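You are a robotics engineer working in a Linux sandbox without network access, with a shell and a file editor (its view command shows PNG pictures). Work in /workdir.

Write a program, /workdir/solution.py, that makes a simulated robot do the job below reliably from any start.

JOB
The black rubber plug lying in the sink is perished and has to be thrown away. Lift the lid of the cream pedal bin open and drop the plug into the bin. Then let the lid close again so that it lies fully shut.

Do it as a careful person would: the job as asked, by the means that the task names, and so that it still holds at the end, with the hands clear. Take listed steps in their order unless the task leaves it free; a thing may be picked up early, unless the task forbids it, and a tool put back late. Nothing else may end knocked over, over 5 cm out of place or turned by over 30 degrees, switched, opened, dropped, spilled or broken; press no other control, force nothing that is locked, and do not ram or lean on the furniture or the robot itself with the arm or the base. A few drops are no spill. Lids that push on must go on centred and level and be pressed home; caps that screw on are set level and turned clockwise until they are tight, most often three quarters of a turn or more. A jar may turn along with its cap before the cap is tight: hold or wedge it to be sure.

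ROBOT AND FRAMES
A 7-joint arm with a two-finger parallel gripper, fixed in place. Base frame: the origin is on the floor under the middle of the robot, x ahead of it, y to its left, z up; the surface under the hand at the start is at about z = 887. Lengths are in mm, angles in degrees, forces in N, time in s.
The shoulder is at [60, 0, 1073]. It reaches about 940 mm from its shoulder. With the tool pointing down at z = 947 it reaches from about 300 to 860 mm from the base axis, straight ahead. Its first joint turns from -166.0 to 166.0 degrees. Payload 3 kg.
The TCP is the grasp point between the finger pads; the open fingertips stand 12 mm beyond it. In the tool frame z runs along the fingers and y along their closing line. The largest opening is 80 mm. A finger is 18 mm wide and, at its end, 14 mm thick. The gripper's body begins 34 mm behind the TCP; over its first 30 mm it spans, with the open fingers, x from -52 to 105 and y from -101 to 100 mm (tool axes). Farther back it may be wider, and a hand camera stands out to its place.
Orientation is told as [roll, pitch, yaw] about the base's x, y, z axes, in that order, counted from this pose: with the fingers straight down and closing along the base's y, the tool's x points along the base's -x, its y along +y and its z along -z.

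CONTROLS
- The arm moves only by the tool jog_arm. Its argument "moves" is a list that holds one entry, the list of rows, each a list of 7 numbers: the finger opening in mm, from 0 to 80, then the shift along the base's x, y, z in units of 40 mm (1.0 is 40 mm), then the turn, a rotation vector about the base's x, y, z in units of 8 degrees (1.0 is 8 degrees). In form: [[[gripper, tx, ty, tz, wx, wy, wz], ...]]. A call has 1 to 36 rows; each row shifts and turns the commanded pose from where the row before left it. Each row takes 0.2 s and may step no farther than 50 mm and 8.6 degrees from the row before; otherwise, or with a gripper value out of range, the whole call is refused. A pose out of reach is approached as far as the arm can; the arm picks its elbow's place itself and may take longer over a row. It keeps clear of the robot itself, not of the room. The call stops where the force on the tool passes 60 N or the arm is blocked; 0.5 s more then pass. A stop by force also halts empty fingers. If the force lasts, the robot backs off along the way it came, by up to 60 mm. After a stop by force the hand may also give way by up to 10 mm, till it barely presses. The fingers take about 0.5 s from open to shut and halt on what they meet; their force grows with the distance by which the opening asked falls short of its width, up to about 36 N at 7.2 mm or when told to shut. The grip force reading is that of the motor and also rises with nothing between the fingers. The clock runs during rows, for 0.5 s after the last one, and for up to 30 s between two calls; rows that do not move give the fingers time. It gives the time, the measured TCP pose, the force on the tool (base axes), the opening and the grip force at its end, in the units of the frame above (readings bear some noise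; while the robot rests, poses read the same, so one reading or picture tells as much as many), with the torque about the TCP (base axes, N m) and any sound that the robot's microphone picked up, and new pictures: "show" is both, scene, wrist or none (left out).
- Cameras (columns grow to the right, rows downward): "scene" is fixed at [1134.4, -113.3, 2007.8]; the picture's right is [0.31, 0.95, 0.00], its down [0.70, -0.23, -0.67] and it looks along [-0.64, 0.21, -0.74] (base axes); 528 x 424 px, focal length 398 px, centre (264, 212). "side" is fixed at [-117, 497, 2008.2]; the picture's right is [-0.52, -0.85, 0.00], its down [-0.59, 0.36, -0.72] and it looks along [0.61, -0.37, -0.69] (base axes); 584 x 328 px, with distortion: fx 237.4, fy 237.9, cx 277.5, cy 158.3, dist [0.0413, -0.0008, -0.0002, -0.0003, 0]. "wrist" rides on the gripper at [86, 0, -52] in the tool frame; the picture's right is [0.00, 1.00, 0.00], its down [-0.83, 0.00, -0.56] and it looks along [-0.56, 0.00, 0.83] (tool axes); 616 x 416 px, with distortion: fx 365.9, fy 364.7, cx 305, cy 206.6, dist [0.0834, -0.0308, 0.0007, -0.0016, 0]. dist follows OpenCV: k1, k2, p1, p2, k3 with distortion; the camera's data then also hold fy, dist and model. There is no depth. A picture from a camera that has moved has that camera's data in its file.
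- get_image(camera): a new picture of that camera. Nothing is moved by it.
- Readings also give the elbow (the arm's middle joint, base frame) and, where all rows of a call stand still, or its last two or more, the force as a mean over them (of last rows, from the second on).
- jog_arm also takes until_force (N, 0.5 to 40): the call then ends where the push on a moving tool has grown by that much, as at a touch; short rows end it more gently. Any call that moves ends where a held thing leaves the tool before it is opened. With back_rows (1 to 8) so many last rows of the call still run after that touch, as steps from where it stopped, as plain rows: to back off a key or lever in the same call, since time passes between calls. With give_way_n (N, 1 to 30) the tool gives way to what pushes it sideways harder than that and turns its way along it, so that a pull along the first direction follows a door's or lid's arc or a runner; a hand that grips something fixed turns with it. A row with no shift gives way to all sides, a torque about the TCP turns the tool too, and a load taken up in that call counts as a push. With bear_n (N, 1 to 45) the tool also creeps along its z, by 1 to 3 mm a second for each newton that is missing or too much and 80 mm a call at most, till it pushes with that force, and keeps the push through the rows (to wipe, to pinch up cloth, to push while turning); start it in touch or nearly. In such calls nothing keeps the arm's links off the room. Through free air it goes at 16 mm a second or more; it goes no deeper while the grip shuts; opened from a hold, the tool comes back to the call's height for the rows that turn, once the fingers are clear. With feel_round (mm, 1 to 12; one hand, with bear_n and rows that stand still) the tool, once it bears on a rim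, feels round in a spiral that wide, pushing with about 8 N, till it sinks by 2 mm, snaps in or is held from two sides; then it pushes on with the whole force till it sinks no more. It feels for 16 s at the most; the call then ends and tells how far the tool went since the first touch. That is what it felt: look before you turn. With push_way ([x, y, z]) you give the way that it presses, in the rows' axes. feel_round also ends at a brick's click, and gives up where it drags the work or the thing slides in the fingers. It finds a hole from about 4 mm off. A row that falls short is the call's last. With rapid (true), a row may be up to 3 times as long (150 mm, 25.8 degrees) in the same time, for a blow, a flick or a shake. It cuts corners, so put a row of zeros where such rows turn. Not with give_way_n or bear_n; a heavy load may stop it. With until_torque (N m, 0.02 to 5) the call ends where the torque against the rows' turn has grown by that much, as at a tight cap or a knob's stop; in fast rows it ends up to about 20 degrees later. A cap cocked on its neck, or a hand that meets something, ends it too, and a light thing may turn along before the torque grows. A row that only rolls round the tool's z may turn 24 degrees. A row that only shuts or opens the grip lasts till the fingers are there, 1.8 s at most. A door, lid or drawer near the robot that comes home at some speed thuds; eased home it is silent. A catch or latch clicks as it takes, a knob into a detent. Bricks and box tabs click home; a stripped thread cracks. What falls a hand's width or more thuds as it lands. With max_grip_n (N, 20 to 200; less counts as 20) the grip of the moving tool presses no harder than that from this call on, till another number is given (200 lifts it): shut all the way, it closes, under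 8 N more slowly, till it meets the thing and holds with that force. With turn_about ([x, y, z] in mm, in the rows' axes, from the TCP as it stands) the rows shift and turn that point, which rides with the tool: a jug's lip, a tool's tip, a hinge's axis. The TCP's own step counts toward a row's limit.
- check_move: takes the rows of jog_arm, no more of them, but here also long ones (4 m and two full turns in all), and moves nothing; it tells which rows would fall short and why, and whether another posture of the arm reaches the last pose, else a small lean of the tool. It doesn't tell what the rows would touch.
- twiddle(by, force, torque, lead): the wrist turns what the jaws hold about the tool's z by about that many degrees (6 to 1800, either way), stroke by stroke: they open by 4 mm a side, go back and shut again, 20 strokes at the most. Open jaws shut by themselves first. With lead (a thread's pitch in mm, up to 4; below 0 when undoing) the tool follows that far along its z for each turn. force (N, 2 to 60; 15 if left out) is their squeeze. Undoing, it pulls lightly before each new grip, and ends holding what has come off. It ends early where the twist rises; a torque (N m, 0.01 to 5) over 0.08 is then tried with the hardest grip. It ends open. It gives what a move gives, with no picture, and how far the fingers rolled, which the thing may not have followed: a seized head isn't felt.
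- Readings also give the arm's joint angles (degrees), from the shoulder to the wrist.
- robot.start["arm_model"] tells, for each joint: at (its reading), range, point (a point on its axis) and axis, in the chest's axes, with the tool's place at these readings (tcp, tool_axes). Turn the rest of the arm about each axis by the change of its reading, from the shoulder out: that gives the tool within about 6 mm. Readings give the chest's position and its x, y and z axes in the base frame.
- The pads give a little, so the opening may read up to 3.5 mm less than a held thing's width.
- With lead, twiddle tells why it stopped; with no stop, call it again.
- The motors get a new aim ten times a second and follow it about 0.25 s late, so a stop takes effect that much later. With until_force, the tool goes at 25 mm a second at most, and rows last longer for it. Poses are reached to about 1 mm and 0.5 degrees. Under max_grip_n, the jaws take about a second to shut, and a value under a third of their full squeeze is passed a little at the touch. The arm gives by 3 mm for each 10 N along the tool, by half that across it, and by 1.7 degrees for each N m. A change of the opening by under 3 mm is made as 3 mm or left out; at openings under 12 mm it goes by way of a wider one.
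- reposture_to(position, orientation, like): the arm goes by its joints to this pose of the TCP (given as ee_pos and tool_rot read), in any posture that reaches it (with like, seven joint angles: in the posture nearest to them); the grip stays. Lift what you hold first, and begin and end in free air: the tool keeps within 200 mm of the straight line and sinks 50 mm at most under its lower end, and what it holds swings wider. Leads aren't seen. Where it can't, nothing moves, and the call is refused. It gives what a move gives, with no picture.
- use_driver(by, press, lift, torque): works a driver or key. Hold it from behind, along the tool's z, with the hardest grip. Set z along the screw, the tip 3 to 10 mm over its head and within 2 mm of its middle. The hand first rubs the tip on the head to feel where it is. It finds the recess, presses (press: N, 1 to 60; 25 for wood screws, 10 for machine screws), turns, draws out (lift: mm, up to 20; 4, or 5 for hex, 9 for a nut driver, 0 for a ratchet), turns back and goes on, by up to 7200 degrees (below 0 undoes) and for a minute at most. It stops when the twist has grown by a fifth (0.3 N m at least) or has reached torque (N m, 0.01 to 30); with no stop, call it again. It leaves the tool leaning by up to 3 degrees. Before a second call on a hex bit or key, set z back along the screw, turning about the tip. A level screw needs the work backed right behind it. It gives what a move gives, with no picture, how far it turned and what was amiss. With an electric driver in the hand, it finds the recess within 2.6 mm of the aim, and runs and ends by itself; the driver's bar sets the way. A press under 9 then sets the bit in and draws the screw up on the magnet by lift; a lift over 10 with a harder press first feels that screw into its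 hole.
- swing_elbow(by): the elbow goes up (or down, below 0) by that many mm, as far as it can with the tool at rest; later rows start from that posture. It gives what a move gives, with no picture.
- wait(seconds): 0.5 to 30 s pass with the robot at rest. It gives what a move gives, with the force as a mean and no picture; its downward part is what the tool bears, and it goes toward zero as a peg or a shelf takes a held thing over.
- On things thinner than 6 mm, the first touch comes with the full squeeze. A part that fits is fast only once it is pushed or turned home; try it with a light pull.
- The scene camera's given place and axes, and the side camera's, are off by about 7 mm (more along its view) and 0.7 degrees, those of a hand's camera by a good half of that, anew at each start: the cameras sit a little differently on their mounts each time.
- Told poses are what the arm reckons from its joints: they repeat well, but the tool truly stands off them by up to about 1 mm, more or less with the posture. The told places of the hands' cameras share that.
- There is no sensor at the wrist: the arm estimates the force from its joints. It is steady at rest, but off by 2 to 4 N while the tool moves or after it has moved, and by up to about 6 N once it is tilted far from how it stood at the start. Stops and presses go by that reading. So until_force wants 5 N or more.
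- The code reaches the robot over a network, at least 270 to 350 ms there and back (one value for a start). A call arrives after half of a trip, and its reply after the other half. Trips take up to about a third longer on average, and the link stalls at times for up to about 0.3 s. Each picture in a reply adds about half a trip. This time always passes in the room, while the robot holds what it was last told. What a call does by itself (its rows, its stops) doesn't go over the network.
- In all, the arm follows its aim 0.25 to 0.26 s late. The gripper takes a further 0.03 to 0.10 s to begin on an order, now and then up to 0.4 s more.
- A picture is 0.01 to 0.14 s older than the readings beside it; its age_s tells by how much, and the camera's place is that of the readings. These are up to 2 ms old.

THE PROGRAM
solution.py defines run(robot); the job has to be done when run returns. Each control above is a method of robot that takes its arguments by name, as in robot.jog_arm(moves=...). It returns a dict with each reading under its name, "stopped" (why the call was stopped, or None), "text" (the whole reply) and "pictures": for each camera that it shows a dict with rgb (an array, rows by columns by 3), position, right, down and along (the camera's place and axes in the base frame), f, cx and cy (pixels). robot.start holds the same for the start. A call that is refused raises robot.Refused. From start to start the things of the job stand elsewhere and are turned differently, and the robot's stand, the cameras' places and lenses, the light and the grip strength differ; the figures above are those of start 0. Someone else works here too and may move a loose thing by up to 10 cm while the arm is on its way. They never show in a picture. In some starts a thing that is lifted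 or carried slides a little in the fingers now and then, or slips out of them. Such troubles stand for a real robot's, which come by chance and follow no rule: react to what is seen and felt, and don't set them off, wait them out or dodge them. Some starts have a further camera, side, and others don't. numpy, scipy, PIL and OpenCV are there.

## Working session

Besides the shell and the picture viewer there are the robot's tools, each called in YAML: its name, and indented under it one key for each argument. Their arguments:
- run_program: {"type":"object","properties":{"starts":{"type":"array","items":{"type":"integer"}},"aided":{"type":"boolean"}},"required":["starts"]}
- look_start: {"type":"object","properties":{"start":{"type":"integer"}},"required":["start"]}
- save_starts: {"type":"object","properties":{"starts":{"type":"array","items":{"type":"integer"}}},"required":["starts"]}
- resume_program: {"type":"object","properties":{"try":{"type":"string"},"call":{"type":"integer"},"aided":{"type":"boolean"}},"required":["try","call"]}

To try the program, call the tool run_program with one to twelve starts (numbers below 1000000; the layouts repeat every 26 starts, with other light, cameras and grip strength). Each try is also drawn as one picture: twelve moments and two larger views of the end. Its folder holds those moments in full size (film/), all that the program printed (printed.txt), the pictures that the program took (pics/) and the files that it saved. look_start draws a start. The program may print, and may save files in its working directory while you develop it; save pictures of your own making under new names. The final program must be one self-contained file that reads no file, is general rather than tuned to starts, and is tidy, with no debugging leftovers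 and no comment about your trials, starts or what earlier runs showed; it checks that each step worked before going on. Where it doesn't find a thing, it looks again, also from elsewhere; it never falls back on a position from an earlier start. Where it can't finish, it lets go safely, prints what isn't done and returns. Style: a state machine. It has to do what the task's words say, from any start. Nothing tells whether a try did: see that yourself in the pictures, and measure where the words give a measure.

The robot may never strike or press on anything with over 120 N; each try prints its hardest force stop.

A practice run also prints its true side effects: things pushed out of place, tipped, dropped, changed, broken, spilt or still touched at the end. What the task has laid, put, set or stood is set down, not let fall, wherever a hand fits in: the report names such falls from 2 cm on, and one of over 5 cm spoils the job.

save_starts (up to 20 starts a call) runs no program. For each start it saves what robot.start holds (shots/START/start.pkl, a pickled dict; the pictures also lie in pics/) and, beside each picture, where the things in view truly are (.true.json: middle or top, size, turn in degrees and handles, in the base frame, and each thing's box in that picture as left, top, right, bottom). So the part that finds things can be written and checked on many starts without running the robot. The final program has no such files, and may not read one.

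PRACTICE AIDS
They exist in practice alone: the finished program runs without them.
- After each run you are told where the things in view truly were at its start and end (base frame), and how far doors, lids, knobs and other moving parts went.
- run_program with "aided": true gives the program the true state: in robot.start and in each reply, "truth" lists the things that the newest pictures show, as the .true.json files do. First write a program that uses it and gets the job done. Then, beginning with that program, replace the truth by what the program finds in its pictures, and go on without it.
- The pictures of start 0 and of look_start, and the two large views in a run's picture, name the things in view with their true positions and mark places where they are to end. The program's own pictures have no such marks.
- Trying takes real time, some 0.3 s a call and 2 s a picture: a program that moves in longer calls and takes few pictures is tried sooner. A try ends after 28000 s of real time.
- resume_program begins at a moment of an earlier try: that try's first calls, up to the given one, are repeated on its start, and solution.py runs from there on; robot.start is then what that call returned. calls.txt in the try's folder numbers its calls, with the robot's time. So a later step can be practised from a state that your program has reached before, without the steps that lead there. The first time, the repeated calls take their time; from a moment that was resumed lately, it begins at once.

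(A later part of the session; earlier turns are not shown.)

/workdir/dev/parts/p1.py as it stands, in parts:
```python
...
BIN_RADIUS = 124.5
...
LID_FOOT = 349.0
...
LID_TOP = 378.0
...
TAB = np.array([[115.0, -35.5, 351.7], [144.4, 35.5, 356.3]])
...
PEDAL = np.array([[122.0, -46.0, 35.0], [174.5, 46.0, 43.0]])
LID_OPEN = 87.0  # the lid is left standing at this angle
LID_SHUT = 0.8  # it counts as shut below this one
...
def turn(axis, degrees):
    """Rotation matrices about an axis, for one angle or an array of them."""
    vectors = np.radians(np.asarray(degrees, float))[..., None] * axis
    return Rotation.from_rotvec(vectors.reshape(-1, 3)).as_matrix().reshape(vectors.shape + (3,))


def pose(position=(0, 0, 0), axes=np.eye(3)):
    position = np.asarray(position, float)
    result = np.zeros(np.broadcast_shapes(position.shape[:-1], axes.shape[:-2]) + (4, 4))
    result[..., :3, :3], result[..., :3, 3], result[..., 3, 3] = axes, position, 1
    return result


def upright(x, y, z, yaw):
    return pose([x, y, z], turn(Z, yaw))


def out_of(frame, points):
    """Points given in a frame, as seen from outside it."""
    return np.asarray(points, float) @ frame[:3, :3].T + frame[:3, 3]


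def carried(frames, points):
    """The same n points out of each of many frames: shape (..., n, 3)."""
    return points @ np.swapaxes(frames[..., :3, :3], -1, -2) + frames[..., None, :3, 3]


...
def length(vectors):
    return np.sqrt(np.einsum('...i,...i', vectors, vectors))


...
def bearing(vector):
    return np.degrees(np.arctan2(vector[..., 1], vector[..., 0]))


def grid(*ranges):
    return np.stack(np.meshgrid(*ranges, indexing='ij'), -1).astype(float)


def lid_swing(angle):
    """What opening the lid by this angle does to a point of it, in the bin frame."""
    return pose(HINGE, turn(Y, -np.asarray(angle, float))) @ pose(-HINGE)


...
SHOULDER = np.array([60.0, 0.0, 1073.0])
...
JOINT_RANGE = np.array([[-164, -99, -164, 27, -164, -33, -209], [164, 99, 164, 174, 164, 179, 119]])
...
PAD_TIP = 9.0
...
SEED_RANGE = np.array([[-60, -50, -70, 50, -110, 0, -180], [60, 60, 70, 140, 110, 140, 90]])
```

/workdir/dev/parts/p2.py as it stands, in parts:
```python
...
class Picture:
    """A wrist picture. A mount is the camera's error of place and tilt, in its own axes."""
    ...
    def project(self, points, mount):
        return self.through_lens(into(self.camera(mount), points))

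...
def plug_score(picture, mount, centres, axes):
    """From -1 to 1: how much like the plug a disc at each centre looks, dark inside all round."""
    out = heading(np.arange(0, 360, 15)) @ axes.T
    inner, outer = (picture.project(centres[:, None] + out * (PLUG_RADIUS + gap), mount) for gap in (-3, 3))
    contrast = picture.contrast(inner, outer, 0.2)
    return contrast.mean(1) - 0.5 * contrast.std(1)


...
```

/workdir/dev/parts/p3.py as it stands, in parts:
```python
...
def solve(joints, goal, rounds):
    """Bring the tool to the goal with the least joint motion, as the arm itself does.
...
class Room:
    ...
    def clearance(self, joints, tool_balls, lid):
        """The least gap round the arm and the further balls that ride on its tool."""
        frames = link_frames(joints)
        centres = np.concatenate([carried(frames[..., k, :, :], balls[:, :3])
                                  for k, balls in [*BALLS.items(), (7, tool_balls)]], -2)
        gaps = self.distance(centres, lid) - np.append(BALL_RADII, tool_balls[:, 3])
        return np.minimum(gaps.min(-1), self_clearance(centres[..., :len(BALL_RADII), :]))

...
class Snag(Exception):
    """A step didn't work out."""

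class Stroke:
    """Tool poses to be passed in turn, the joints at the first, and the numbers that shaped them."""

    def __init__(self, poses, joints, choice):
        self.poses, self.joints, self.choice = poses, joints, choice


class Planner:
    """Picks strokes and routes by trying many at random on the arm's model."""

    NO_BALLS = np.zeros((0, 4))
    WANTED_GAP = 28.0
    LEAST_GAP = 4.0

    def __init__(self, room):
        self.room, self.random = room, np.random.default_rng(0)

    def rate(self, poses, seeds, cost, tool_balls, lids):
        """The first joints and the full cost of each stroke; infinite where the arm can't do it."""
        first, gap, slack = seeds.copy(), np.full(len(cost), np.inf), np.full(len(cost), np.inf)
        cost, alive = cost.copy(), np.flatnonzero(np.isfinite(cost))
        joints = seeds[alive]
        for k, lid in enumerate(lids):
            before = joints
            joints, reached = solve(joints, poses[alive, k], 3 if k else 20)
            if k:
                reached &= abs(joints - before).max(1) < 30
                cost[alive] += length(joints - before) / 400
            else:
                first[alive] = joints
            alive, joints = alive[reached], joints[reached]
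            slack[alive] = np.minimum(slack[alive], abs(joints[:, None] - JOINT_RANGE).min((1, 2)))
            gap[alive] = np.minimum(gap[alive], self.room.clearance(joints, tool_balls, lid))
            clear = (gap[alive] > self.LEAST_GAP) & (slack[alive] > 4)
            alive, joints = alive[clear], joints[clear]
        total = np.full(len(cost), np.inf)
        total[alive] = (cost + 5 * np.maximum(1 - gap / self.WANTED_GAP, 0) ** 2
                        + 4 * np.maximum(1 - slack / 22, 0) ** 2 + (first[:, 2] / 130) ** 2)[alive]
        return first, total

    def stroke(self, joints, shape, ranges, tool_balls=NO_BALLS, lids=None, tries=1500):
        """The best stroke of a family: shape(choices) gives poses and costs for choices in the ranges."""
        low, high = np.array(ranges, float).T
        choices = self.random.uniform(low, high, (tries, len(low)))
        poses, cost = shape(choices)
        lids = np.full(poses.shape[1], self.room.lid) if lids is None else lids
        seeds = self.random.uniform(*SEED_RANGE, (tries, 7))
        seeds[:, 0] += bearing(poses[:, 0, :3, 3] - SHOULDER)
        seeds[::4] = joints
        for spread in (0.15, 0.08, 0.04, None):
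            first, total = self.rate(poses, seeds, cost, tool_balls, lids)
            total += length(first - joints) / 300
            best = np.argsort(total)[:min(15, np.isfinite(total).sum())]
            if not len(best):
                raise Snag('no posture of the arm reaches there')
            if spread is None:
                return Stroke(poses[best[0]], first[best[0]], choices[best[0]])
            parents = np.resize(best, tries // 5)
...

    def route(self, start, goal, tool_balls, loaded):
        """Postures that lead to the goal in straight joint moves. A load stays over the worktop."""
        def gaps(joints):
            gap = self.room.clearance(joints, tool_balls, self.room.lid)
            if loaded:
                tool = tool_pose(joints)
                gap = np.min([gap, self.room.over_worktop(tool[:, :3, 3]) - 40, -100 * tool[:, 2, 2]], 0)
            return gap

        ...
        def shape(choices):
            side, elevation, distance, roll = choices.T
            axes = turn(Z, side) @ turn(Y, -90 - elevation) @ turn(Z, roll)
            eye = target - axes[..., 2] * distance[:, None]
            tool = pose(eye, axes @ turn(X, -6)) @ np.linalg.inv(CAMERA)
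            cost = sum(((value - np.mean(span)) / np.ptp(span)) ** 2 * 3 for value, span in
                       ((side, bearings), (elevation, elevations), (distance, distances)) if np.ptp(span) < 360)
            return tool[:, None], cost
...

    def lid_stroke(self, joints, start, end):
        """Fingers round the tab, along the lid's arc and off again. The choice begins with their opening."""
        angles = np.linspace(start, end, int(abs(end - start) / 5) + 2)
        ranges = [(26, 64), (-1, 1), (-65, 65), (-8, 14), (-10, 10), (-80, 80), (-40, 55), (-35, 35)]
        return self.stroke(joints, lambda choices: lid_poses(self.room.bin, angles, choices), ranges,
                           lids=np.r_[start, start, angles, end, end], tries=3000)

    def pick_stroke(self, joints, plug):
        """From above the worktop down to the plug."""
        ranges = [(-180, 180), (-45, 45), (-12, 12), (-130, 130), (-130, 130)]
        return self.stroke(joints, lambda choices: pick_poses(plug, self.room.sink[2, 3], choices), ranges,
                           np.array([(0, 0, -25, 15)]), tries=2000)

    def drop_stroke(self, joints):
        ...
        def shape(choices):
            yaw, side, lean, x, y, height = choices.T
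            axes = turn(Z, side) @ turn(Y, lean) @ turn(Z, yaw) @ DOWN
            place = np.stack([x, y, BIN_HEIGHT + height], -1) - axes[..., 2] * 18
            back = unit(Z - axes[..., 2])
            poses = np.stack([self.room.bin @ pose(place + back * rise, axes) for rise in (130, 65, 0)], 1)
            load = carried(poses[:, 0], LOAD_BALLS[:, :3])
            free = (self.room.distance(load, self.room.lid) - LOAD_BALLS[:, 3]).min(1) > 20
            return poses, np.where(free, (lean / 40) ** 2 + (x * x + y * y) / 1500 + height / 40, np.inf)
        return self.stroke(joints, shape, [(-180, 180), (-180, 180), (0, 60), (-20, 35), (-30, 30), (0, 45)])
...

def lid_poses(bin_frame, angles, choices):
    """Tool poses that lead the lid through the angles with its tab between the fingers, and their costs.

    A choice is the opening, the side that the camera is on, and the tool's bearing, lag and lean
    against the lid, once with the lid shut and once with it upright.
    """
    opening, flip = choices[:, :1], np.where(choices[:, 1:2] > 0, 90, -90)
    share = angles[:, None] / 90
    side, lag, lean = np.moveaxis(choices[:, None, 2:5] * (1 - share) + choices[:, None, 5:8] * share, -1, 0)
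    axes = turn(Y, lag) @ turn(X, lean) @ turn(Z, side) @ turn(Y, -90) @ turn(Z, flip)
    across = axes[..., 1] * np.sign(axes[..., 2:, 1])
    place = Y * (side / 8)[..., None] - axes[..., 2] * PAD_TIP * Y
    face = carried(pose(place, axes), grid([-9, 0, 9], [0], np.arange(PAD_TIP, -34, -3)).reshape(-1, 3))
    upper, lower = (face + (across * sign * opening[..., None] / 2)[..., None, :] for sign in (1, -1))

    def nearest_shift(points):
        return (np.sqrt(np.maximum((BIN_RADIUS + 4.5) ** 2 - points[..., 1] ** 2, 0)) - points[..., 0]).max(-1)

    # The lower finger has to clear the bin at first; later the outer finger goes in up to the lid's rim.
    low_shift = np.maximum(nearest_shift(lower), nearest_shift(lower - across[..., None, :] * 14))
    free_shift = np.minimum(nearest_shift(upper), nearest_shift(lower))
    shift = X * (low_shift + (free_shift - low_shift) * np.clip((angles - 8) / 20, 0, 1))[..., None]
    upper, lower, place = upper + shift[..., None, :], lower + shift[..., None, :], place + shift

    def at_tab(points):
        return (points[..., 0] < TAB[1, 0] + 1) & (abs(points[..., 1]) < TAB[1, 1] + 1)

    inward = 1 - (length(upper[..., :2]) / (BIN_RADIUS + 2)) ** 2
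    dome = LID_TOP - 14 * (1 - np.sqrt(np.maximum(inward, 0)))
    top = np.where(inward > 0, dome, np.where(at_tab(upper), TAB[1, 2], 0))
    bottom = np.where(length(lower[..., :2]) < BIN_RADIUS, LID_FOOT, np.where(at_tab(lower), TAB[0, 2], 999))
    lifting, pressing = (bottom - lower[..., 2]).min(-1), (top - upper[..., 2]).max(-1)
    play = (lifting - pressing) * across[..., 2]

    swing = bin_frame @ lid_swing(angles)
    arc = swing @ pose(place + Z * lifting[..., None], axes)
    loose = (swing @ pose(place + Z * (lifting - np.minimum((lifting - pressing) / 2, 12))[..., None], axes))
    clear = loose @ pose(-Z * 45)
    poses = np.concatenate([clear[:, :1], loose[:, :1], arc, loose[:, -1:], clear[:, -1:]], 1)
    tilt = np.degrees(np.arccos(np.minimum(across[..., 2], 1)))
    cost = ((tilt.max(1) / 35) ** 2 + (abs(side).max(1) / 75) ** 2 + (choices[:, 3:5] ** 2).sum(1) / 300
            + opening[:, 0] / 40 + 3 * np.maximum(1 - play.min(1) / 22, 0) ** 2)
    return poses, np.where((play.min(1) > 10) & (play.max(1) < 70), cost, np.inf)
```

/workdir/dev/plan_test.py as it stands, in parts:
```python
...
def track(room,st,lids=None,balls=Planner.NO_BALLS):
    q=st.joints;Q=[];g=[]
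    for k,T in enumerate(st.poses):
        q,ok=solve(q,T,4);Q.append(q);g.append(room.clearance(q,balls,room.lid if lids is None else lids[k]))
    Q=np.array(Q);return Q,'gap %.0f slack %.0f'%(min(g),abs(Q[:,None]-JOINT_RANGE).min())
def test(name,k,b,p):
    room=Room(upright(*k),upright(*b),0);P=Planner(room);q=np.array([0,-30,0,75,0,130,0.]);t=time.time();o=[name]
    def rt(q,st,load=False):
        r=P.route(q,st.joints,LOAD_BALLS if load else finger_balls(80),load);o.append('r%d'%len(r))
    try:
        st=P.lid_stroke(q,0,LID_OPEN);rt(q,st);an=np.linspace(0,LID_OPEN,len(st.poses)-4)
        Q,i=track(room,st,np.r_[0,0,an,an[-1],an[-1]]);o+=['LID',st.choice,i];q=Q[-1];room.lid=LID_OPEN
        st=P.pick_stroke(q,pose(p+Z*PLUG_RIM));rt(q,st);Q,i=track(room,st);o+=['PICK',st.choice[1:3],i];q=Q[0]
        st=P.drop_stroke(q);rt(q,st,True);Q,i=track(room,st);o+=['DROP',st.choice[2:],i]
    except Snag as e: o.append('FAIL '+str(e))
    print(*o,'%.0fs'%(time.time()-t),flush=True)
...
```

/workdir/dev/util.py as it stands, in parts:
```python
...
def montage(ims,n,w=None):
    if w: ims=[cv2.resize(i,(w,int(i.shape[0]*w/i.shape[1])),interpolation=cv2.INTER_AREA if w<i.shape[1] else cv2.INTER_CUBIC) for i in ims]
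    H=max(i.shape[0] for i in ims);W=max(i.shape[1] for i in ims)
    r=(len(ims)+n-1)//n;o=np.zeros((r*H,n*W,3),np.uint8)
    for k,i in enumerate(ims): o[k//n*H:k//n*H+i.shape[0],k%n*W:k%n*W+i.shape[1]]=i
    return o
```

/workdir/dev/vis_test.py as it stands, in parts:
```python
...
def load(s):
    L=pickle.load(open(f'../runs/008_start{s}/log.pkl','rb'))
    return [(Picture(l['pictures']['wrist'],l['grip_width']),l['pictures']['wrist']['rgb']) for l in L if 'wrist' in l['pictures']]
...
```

View /workdir/dev/a.jpg

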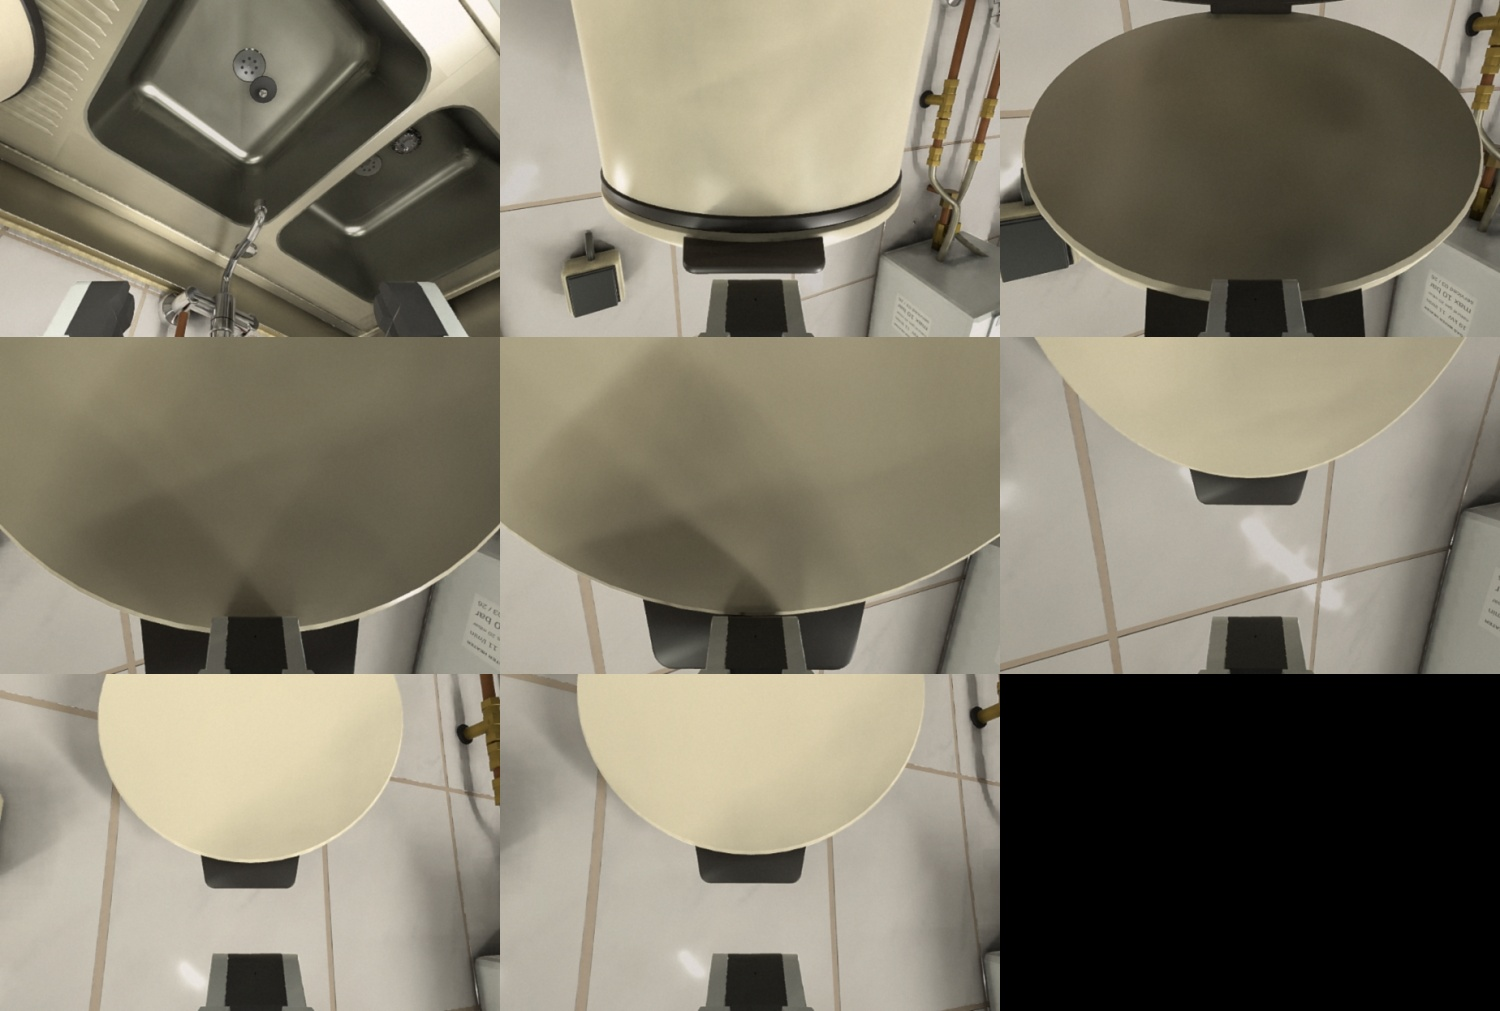

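```bash
cd /workdir/dev && python - <<'E'
s=open('parts/p3.py').read()
a=s.index('    def rate(self');b=s.index('    def route(self')
s=s[:a]+'''    def rate(self, poses, seeds, cost, tool_balls, lids):
        """The first joints and the full cost of each stroke, with a fine for each pose it doesn't get to."""
        first, gap, slack = seeds.copy(), np.full(len(cost), np.inf), np.full(len(cost), np.inf)
        cost, alive = cost + self.FINE * len(lids), np.argsort(cost)[:len(cost) * 3 // 4]
        joints = seeds[alive]
        for k, lid in enumerate(lids):
            before = joints
            joints, reached = solve(joints, poses[alive, k], 3 if k else 20)
            if k:
                reached &= abs(joints - before).max(1) < 30
                cost[alive] += length(joints - before) / 400
            else:
                first[alive] = joints
            alive, joints = alive[reached], joints[reached]
            slack[alive] = np.minimum(slack[alive], abs(joints[:, None] - JOINT_RANGE).min((1, 2)))
            gap[alive] = np.minimum(gap[alive], self.room.clearance(joints, tool_balls, lid))
            clear = (gap[alive] > self.LEAST_GAP) & (slack[alive] > 4)
            alive, joints = alive[clear], joints[clear]
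            cost[alive] -= self.FINE
        return first, (cost + 5 * shortfall(gap, self.WANTED_GAP) + 4 * shortfall(slack, 24) + (first[:, 2] / 130) ** 2)

    def stroke(self, joints, shape, ranges, tool_balls=NO_BALLS, lids=None, tries=1500):
        """The best stroke of a family: shape(choices) gives poses and costs for choices in the ranges."""
        low, high = np.array(ranges, float).T
        choices = self.random.uniform(low, high, (tries, len(low)))
        poses, cost = shape(choices)
        lids = np.full(poses.shape[1], self.room.lid) if lids is None else lids
        seeds = self.random.uniform(*SEED_RANGE, (tries, 7))
        seeds[:, 0] += bearing(poses[:, 0, :3, 3] - SHOULDER)
        seeds[::4] = joints
        for spread, kept in ((0.15, 60), (0.12, 40), (0.09, 25), (0.06, 15), (0.04, 8), (0.02, 4), (0, 1)):
            first, total = self.rate(poses, seeds, cost, tool_balls, lids)
            best = np.argsort(total + length(first - joints) / 300)[:kept]
            parents = np.resize(best, tries // 5)
            jitter = spread * (np.arange(len(parents)) >= kept)[:, None]
            choices = choices[parents] + jitter * (high - low) * self.random.normal(size=(len(parents), len(low)))
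            choices = np.clip(choices, low, high)
            seeds = first[parents] + jitter * 150 * self.random.normal(size=(len(parents), 7))
            poses, cost = shape(choices)
        if total[best[0]] > self.FINE:
            raise Snag('no posture of the arm reaches there')
        return Stroke(poses[0], seeds[0], choices[0])

'''+s[b:]
a=s.index('    def lid_stroke(self');b=s.index('    def pick_stroke(self')
s=s[:a]+'''    def lid_stroke(self, joints, start, end):
        """Fingers round the tab, along the lid's arc and off again. The choice begins with their opening."""
        angles = np.linspace(start, end, int(abs(end - start) / 5) + 2)
        ranges = [(26, 76), (-1, 1), (0, 45 * (end < start)),
                  (-70, 70), (-12, 14), (-10, 10), (-20, 20),
                  (-100, 100), (-40, 75), (-55, 55), (-22, 22)]
        return self.stroke(joints, lambda choices: lid_poses(self.room.bin, angles, choices), ranges,
                           lids=np.r_[start, angles, end, end], tries=3000)

'''+s[b:]
a=s.index('def lid_poses(')
s=s[:a]+'''def lid_poses(bin_frame, angles, choices):
    """Tool poses that lead the lid through the angles with its tab between the fingers, and their costs.

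    A choice is the opening, the side that the camera is on, how much deeper the fingers go in at
    the top, and then the tool's bearing, lag and lean and its place along the tab, once with the
    lid shut and once with it upright. The lower finger bears the lid; the upper one pulls it over.
    """
    opening, flip = choices[:, :1, None], np.where(choices[:, 1:2] > 0, 90, -90)
    share = angles[:, None] / 90
    side, lag, lean, along = np.moveaxis(choices[:, None, 3:7] * (1 - share) + choices[:, None, 7:] * share, -1, 0)
    axes = turn(Y, lag) @ turn(X, lean) @ turn(Z, side) @ turn(Y, -90) @ turn(Z, flip)
    across = axes[..., 1] * np.sign(axes[..., 2:, 1])
    face = carried(pose(Y * along[..., None], axes), grid([-9, 0, 9], [0], np.arange(0, -43, -3)).reshape(-1, 3))
    finger = np.concatenate([face, face - across[..., None, :] * 14 * (share[..., None] < 0.15)], -2)
    outside = (np.sqrt(np.maximum((BIN_RADIUS + 4.5) ** 2 - finger[..., 1] ** 2, 0)) - finger[..., 0]).max(-1)
    shift = X * (outside - choices[:, 2:3] * np.clip((angles - 10) / 70, 0, 1))[..., None]
    lower = face + shift[..., None, :]
    upper = lower + (across * opening)[..., None, :]

    def over_tab(points):
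        return np.minimum(TAB[1, 0] - points[..., 0], TAB[1, 1] - abs(points[..., 1]))

    inward = 1 - (length(upper[..., :2]) / (BIN_RADIUS + 2)) ** 2
    dome = LID_TOP - 14 * (1 - np.sqrt(np.maximum(inward, 0)))
    top = np.where(inward > 0, dome, np.where(over_tab(upper) > -2, TAB[1, 2], 0))
    bottom = np.where(length(lower[..., :2]) < BIN_RADIUS, LID_FOOT, np.where(over_tab(lower) > -1, TAB[0, 2], 999))
    bearing_height = (bottom - lower[..., 2]).min(-1)
    play = bearing_height - (top - upper[..., 2]).max(-1)

    place = Y * along[..., None] + shift + across * opening / 2 - axes[..., 2] * PAD_TIP + Z * bearing_height[..., None]
    swing = bin_frame @ lid_swing(angles)
    arc = swing @ pose(place, axes)
    loose = swing @ pose(place - Z * np.minimum(play / 2, 11)[..., None], axes)
    clear = loose @ pose(-Z * 45)
    poses = np.concatenate([clear[:, :1], loose[:, :1], arc[:, 1:], loose[:, -1:], clear[:, -1:]], 1)

    tilt = np.degrees(np.arccos(np.minimum(across[..., 2], 1)))
    room, hold = (play * across[..., 2]).min(1), over_tab(lower).max(-1).min(1)
    cost = ((tilt.max(1) / 45) ** 2 + (abs(side).max(1) / 90) ** 2 + (choices[:, 4:7] ** 2).sum(1) / 400
            + choices[:, 0] / 60 + choices[:, 2] / 60)
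    if angles[-1] < angles[0]:
        pulled = angles > angles[0] - 40
        hold = np.minimum(hold, over_tab(upper).max(-1)[:, pulled].min(1))
        cost += np.minimum(play[:, pulled].max(1) / 50, 2) ** 2
    cost += 6 * shortfall(room, 22) + 20 * shortfall(hold, 14)
    return poses, cost + Planner.FINE * ((room < 9) | (hold < 8))
'''
s=s.replace('''    LEAST_GAP = 4.0
''','''    LEAST_GAP = 4.0
    FINE = 40.0
''')
s=s.replace('''class Stroke:''','''def shortfall(value, wanted):
    return np.maximum(1 - value / wanted, 0) ** 2


class Stroke:''')
s=s.replace("return poses, np.where(free, (lean / 40) ** 2 + (x * x + y * y) / 1500 + height / 40, np.inf)","return poses, (lean / 40) ** 2 + (x * x + y * y) / 1500 + height / 40 + self.FINE * ~free")
open('parts/p3.py','w').write(s)
s=open('plan_test.py').read()
s=s.replace("np.r_[0,0,an,an[-1],an[-1]]","np.r_[0,an,an[-1],an[-1]]").replace("len(st.poses)-4","len(st.poses)-3")
s=s.replace("    except Snag","""        q=Q[0];st=P.lid_stroke(q,LID_OPEN+2,0);rt(q,st);an=np.linspace(LID_OPEN+2,0,len(st.poses)-3)
        Q,i=track(room,st,np.r_[an[0],an,0,0]);o+=['\\n  SHUT',st.choice,i,'%.1f'%lid_poses(room.bin,an,st.choice[None])[1][0]]
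    except Snag""")
open('plan_test.py','w').write(s)
E
sed -i 's/^LID_OPEN = 87.0/LID_OPEN = 85.0/' parts/p1.py
export OMP_NUM_THREADS=1; python plan_test.py 0 > o0.txt & python plan_test.py 1 > o1.txt; wait; cat o0.txt o1.txt
```

```text
0 r2 LID [31.  1.  0. 22.  1.  3.  4. 33. 10. -5. 12.] gap 17 slack 24 r2 PICK [3. 0.] gap 33 slack 42 r2 DROP [11.  3.  2.  0.] gap 28 slack 32 r2 
  SHUT [ 31.   0.   0.  31.   3.  -0. -10.  36.   4.  -0.  16.] gap 16 slack 34 1.3 8s
2 r3 LID [ 46.   0.   0. -55.  -1.   1. -15. -38.  24.  19.  -3.] gap 15 slack 20 r2 PICK [37.  3.] gap 24 slack 29 r2 DROP [ 2.  0. -1.  0.] gap 42 slack 45 r2 
  SHUT [ 38.   1.  14. -58.  13.  -8.  -9. -54.  15.  19. -12.] gap 8 slack 18 3.4 8s
4 r2 LID [ 37.   1.   0. -11.   3.   2.   2.  18.  22.  -0.  -1.] gap 23 slack 26 r2 PICK [-19.   2.] gap 24 slack 27 r2 DROP [ 8. -1. -2.  0.] gap 29 slack 59 r2 
  SHUT [ 29.   0.   1. -17.  -1.  -6.   0.  28.   8.  -8.   1.] gap 18 slack 25 1.1 8s
6 r2 LID [34.  0.  0. -8.  0.  3.  5. 25. 26. -1. -1.] gap 21 slack 23 r2 PICK [-24.   1.] gap 18 slack 46 r2 DROP [7. 1. 0. 0.] gap 28 slack 46 r2 
  SHUT [ 34.   0.   0.  -8.  -2.  -8.  -0.  37.   2. -12.   7.] gap 15 slack 23 1.2 8s
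8 r2 LID [ 31.  -0.   0.  14.   3.   1.  -1. -22.  25.   3.   8.] gap 22 slack 26 r3 PICK [-2.  1.] gap 28 slack 42 r4 DROP [5. 4. 1. 0.] gap 32 slack 52 r2 
  SHUT [ 29.   0.   0.  17.  -1.   7.  -4. -57.   5.  -0. -17.] gap 16 slack 25 1.3 13s
10 r2 LID [31.  1.  0. 16.  1. -2.  4. 19.  3. 10.  1.] gap 21 slack 26 r2 PICK [12. -0.] gap 28 slack 44 r2 DROP [ 6.  2. -1.  0.] gap 30 slack 49 r2 
  SHUT [30.  0.  0. 18.  2.  4.  0. 21.  4. -7.  2.] gap 20 slack 33 0.9 8s
12 r2 LID [ 36.  -1.   0.  17.   1.   2.   1. -21.  40.  10. -18.] gap 21 slack 23 r2 PICK [13. -1.] gap 28 slack 42 r2 DROP [11.  4. -2.  0.] gap 32 slack 35 r2 
  SHUT [ 35.  -0.   4.  61.   1.   4.  14. -53.  12.  20.  -4.] gap 9 slack 21 2.5 9s
14 r2 LID [ 36.   0.   0. -49.   6.   4. -13.  40.  25.  -5.  -8.] gap 16 slack 20 r1 PICK [ 2. -0.] gap 28 slack 34 r2 DROP [ 0.  1. -1.  0.] gap 32 slack 46 r2 
  SHUT [ 45.   0.  15. -51.   4.  -3. -10.  16.  25. -21. -17.] gap 11 slack 20 2.9 8s
16 r2 LID [ 33.  -0.   0. -25.   4.  -6.  -0. -26.  17.  -1. -15.] gap 19 slack 22 r2 PICK [-16.   1.] gap 27 slack 45 r3 DROP [19. 15. -6.  7.] gap 26 slack 35 r2 
  SHUT [ 35.  -1.   0. -22.  -3.   4.   1. -29.   9. -13. -22.] gap 18 slack 30 1.2 13s
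18 r2 LID [42.  1.  0. 22.  4.  1. -0. 27. 11. -1. 13.] gap 19 slack 25 r2 PICK [-9. -0.] gap 26 slack 34 r2 DROP [9. 1. 1. 0.] gap 29 slack 38 r2 
  SHUT [28. -1.  0. 29.  4. -4.  2. 28. -3. -5. 16.] gap 16 slack 33 0.9 8s
20 r2 LID [42.  1.  0. 48.  2. -8. 13. 48. 10.  3. 14.] gap 16 slack 27 r2 PICK [-4.  0.] gap 26 slack 49 r2 DROP [14.  8. -1.  0.] gap 27 slack 28 r2 
  SHUT [ 45.  -1.   0.  58.   3.   2.  12.  28. -11.   1.  13.] gap 13 slack 24 2.0 7s
22 r2 LID [ 32.   0.   0. -11.  -1.   2.   1.  20.  20.  -4.   8.] gap 21 slack 24 r2 PICK [3. 0.] gap 41 slack 43 r2 DROP [9. 5. 0. 0.] gap 29 slack 61 r2 
  SHUT [ 32.   0.   0. -30.   0.  -5.  -1.  34.   3. -14.   6.] gap 16 slack 24 1.1 8s
24 r2 LID [ 32.  -1.   0. -18.   0.  -0.  -1. -30.  11.  -6.   8.] gap 19 slack 23 r3 PICK [5. 0.] gap 32 slack 48 r3 DROP [22. -1.  4.  2.] gap 28 slack 29 r2 
  SHUT [ 27.  -1.   0. -21.   5.   3.   5. -27.   1.  -1. -22.] gap 17 slack 29 1.0 10s
1 r2 LID [ 36.   0.   0. -16.   2.   1.   3.  28.  42. -19.   3.] gap 21 slack 22 r2 PICK [-7.  1.] gap 27 slack 32 r2 DROP [14.  4.  3.  0.] gap 28 slack 25 r2 
  SHUT [ 35.   1.  14. -59.  11.  -9.  -2.  57.  20. -10.  17.] gap 7 slack 22 2.9 8s
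3 r2 LID [ 36.   1.   0. -14.   3.  -6.  -1.  20.  40. -12.  14.] gap 22 slack 21 r2 PICK [-19.  -1.] gap 27 slack 17 r2 DROP [10.  5. -2.  0.] gap 35 slack 35 r2 
  SHUT [ 46.   0.   8. -62.  -0.  -5. -12.  45.  17. -31. -15.] gap 8 slack 22 3.4 8s
5 r2 LID [ 35.   1.   0. -18.   4.  -1.  -3.  24.  46. -13. -11.] gap 22 slack 24 r2 PICK [16.  0.] gap 27 slack 49 r2 DROP [12.  2.  3.  0.] gap 32 slack 32 r2 
  SHUT [ 38.  -0.   9.  42.  -5.   1.   5.  59.  23. -17.   8.] gap 7 slack 22 3.0 8s
7 r2 LID [ 36.   1.   0. -20.   4.   1.   0.  27.  37.   2.   1.] gap 22 slack 22 r1 PICK [16.  1.] gap 26 slack 42 r2 DROP [ 6.  3. -0.  0.] gap 37 slack 40 r2 
  SHUT [ 44.   0.  14. -31.  -2.   6. -13.  30.  25. -21.   1.] gap 9 slack 21 2.9 8s
9 r2 LID [50. -1.  0. 56.  4. -7. 12. 57. 16.  9. 15.] gap 16 slack 24 r2 PICK [ 1. -0.] gap 29 slack 40 r2 DROP [23.  7.  4.  2.] gap 28 slack 25 r2 
  SHUT [33. -1.  6. 57.  9.  7.  7. 55.  9.  9. 18.] gap 11 slack 21 1.8 7s
11 r2 LID [ 32.  -0.   0. -21.   5.   3.  -6. -20.   5.  -6. -11.] gap 20 slack 24 r3 PICK [ 3. -0.] gap 31 slack 31 r2 DROP [12. -1.  3.  0.] gap 29 slack 29 r1 
  SHUT [ 28.  -0.   0. -25.   7.  -5.  -2. -21.   0.   5.  13.] gap 20 slack 24 1.0 8s
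13 r2 LID [33.  0.  0.  6.  2.  0.  4. 22. 18.  7.  2.] gap 22 slack 27 r2 PICK [27.  1.] gap 25 slack 40 r2 DROP [ 5.  1. -3.  0.] gap 30 slack 50 r2 
  SHUT [ 28.   0.   0. -14.  -2.  -9.   2.  25.   7.  -5.  -5.] gap 20 slack 23 1.2 8s
15 r2 LID [ 37.   1.   0.  -2.   6.   4.   1.  25.  33. -19.  22.] gap 21 slack 24 r2 PICK [23. -0.] gap 27 slack 41 r2 DROP [13.  0.  2.  0.] gap 30 slack 30 r2 
  SHUT [ 39.   0.   0. -36.   2.  -9.   4.  54.   3. -20.   1.] gap 11 slack 20 1.8 8s
17 r2 LID [ 59.   1.   0. -26.   3.  -2.  -2.  33.  22. -15.   5.] gap 21 slack 21 r1 PICK [-2. -0.] gap 31 slack 25 r2 DROP [ 2. -0. -1.  0.] gap 42 slack 45 r1 
  SHUT [ 31.   1.   2. -40.   5.  -2. -10.  50.  12. -12.  11.] gap 13 slack 26 1.9 8s
19 r2 LID [ 38.  -0.   0.  15.   2.  -2.  -3. -25.  42.  26.   0.] gap 22 slack 23 r2 PICK [-1. -0.] gap 28 slack 40 r2 DROP [12.  8. -2.  0.] gap 32 slack 32 r2 
  SHUT [ 41.  -0.  13.   9.   1.  -8. -12. -55.  16.  25.  -7.] gap 5 slack 17 3.2 8s
21 r2 LID [ 38.  -1.   0.  12.   2.  -0.   1. -22.  48.  17. -10.] gap 22 slack 23 r2 PICK [28. -0.] gap 26 slack 35 r2 DROP [12.  9. -3.  0.] gap 30 slack 26 r2 
  SHUT [ 36.  -0.  19.   9.  -9.  -0.  -8. -53.  32.  12. -17.] gap 6 slack 22 4.5 8s
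23 r2 LID [ 36.  -1.   0.  29.   6.  -4.  -1. -25.  20.   2. -15.] gap 20 slack 21 r2 PICK [26.  2.] gap 24 slack 26 r2 DROP [ 7.  2. -1.  0.] gap 31 slack 57 r2 
  SHUT [ 36.  -0.   4.  44.   5.  -2.   7. -34.  10.  14.   3.] gap 14 slack 23 1.6 8s
25 r2 LID [ 33.  -1.   0.   3.  -0.  -1.  -4. -21.  12.   5.   4.] gap 21 slack 28 r2 PICK [11.  0.] gap 28 slack 37 r3 DROP [3. 3. 0. 0.] gap 27 slack 59 r2 
  SHUT [ 33.  -0.   0. -19.   3. -10.  -0. -27.   4.   9.  12.] gap 19 slack 29 1.3 11s
```

```bash
cd /workdir/dev && cat > plug_test.py <<'E'
import time,sys
from util import *
exec(''.join(open(f'parts/p{i}.py').read() for i in (1,2,3)))
np.set_printoptions(precision=2,suppress=True,linewidth=220)
F=pickle.load(open('fit8.pkl','rb'))
ims=[]
for s in F:
    v=F[s];sink=upright(*v[6:10]);m=v[:6]
    L=pickle.load(open(f'../runs/008_start{s}/log.pkl','rb'))
    T=[t for l in L for t in l.get('truth',[]) if 'plug' in t['name']][0]
    spots=out_of(sink,grid(np.arange(-190,191,3),np.arange(-165,166,3),[-BOWL_DEPTH]).reshape(-1,3))
    o=[]
    for l in L:
        if 'wrist' not in l['pictures']:continue
        p=Picture(l['pictures']['wrist'],l['grip_width'])
        sc=plug_score(p,m,spots+Z*PLUG_RIM,np.eye(3));d=length(spots[:,:2]-T['centre'][:2])
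        o.append('%.2f/%.2f'%(sc[d<8].max(),sc[d>20].max()))
        if sc[d<8].max()>.3:
            u=p.project(np.array(T['centre']),m);ims.append(cv2.resize(cv2.getRectSubPix(l['pictures']['wrist']['rgb'][:,:,::-1].copy(),(90,90),tuple(map(float,u))),(180,180),interpolation=cv2.INTER_CUBIC))
    print(s,*o)
L=pickle.load(open('../runs/004_start19/log.pkl','rb'))
b=montage([l['pictures']['wrist']['rgb'][:,:,::-1] for l in L if 'wrist' in l['pictures']][-8:],4,360)
a=montage(ims,8)
cv2.imwrite('a.jpg',np.vstack([a,b]))
E
OMP_NUM_THREADS=1 python plug_test.py; grep -v aim ../runs/004_start19/printed.txt | cut -c1-130 | tail -12
```

```text
0 0.00/0.00 0.00/0.00 0.16/0.26 0.98/0.16 0.99/0.24
1 0.00/0.00 0.00/0.00 0.00/0.00 0.47/0.26 0.95/0.26
2 0.00/0.00 0.00/0.00 0.00/0.00 0.09/0.32 0.69/0.29
5 0.12/0.26 0.00/0.00 0.75/0.27 0.82/0.24 0.92/0.21
9 0.88/0.18 0.43/0.28 0.74/0.27 0.88/0.25 0.92/0.21
11 0.98/0.37 0.77/0.27 0.89/0.30 0.85/0.22 0.00/0.13
12 0.00/0.12 0.99/0.31 1.00/0.23 0.59/0.19 0.00/0.00
13 0.28/0.26 0.00/0.00 0.13/0.29 0.57/0.38 0.66/0.29
16 0.00/0.27 0.00/0.00 0.12/0.25 0.99/0.27 0.99/0.16
20 0.00/0.00 0.00/0.00 0.00/0.14 0.98/0.16 0.99/0.15
23 0.00/0.10 0.00/0.14 0.98/0.23 0.93/0.16 0.97/0.11
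25 0.25/0.27 0.00/0.00 0.00/0.24 0.97/0.27 0.95/0.28
12 t 31.4 [570.5, -0.1, 1399.9] [0.2, 0.2, -0.1] F [-0.5, -0.3, 0.4] g 80.0 0.1 q [-9.3, 3.2, 9.8, 64.3, -0.4, 112.7, 0.4] None {"
      lid -0.0 [663.0, -449.0, 1243.0]
13 t 33.8 [491.8, -218.9, 1468.7] [0.0, -0.6, -33.9] F [0.5, -0.1, 0.5] g 80.0 0.1 q [-25.0, 19.2, -3.9, 25.6, 1.7, 134.6, 6.5] No
      lid -0.0 [663.0, -449.0, 1243.0]
14 t 37.1 [412.1, -375.6, 1335.2] [-0.2, 8.7, -37.1] F [-1.3, -0.6, 1.1] g 80.0 0.0 q [-38.3, 4.1, -8.4, 72.3, -1.1, 112.2, -10.0]
      lid -0.0 [663.0, -449.0, 1243.0]
15 t 41.1 [436.0, -277.0, 1314.1] [0.0, -39.2, -104.2] F [-0.3, -0.2, 0.0] g 80.0 0.1 q [-39.5, -22.5, 14.3, 113.6, -33.3, 81.0, 8
      lid -0.0 [663.0, -449.0, 1243.0]
16 t 44.4 [452.8, -310.3, 1473.8] [-2.0, -5.4, -55.7] F [0.5, -1.2, 0.7] g 80.0 0.1 q [-36.5, 17.3, 0.4, 29.7, -4.8, 128.6, 16.5] 
      lid -0.0 [663.0, -449.0, 1243.0]
17 t 45.6 [452.9, -310.5, 1472.7] [-2.0, -5.3, -55.7] F [0.1, 0.4, 0.2] g 80.0 0.1 q [-36.6, 15.7, 0.5, 32.7, -4.8, 127.1, 16.7] N
      lid -0.0 [663.0, -449.0, 1243.0]
```

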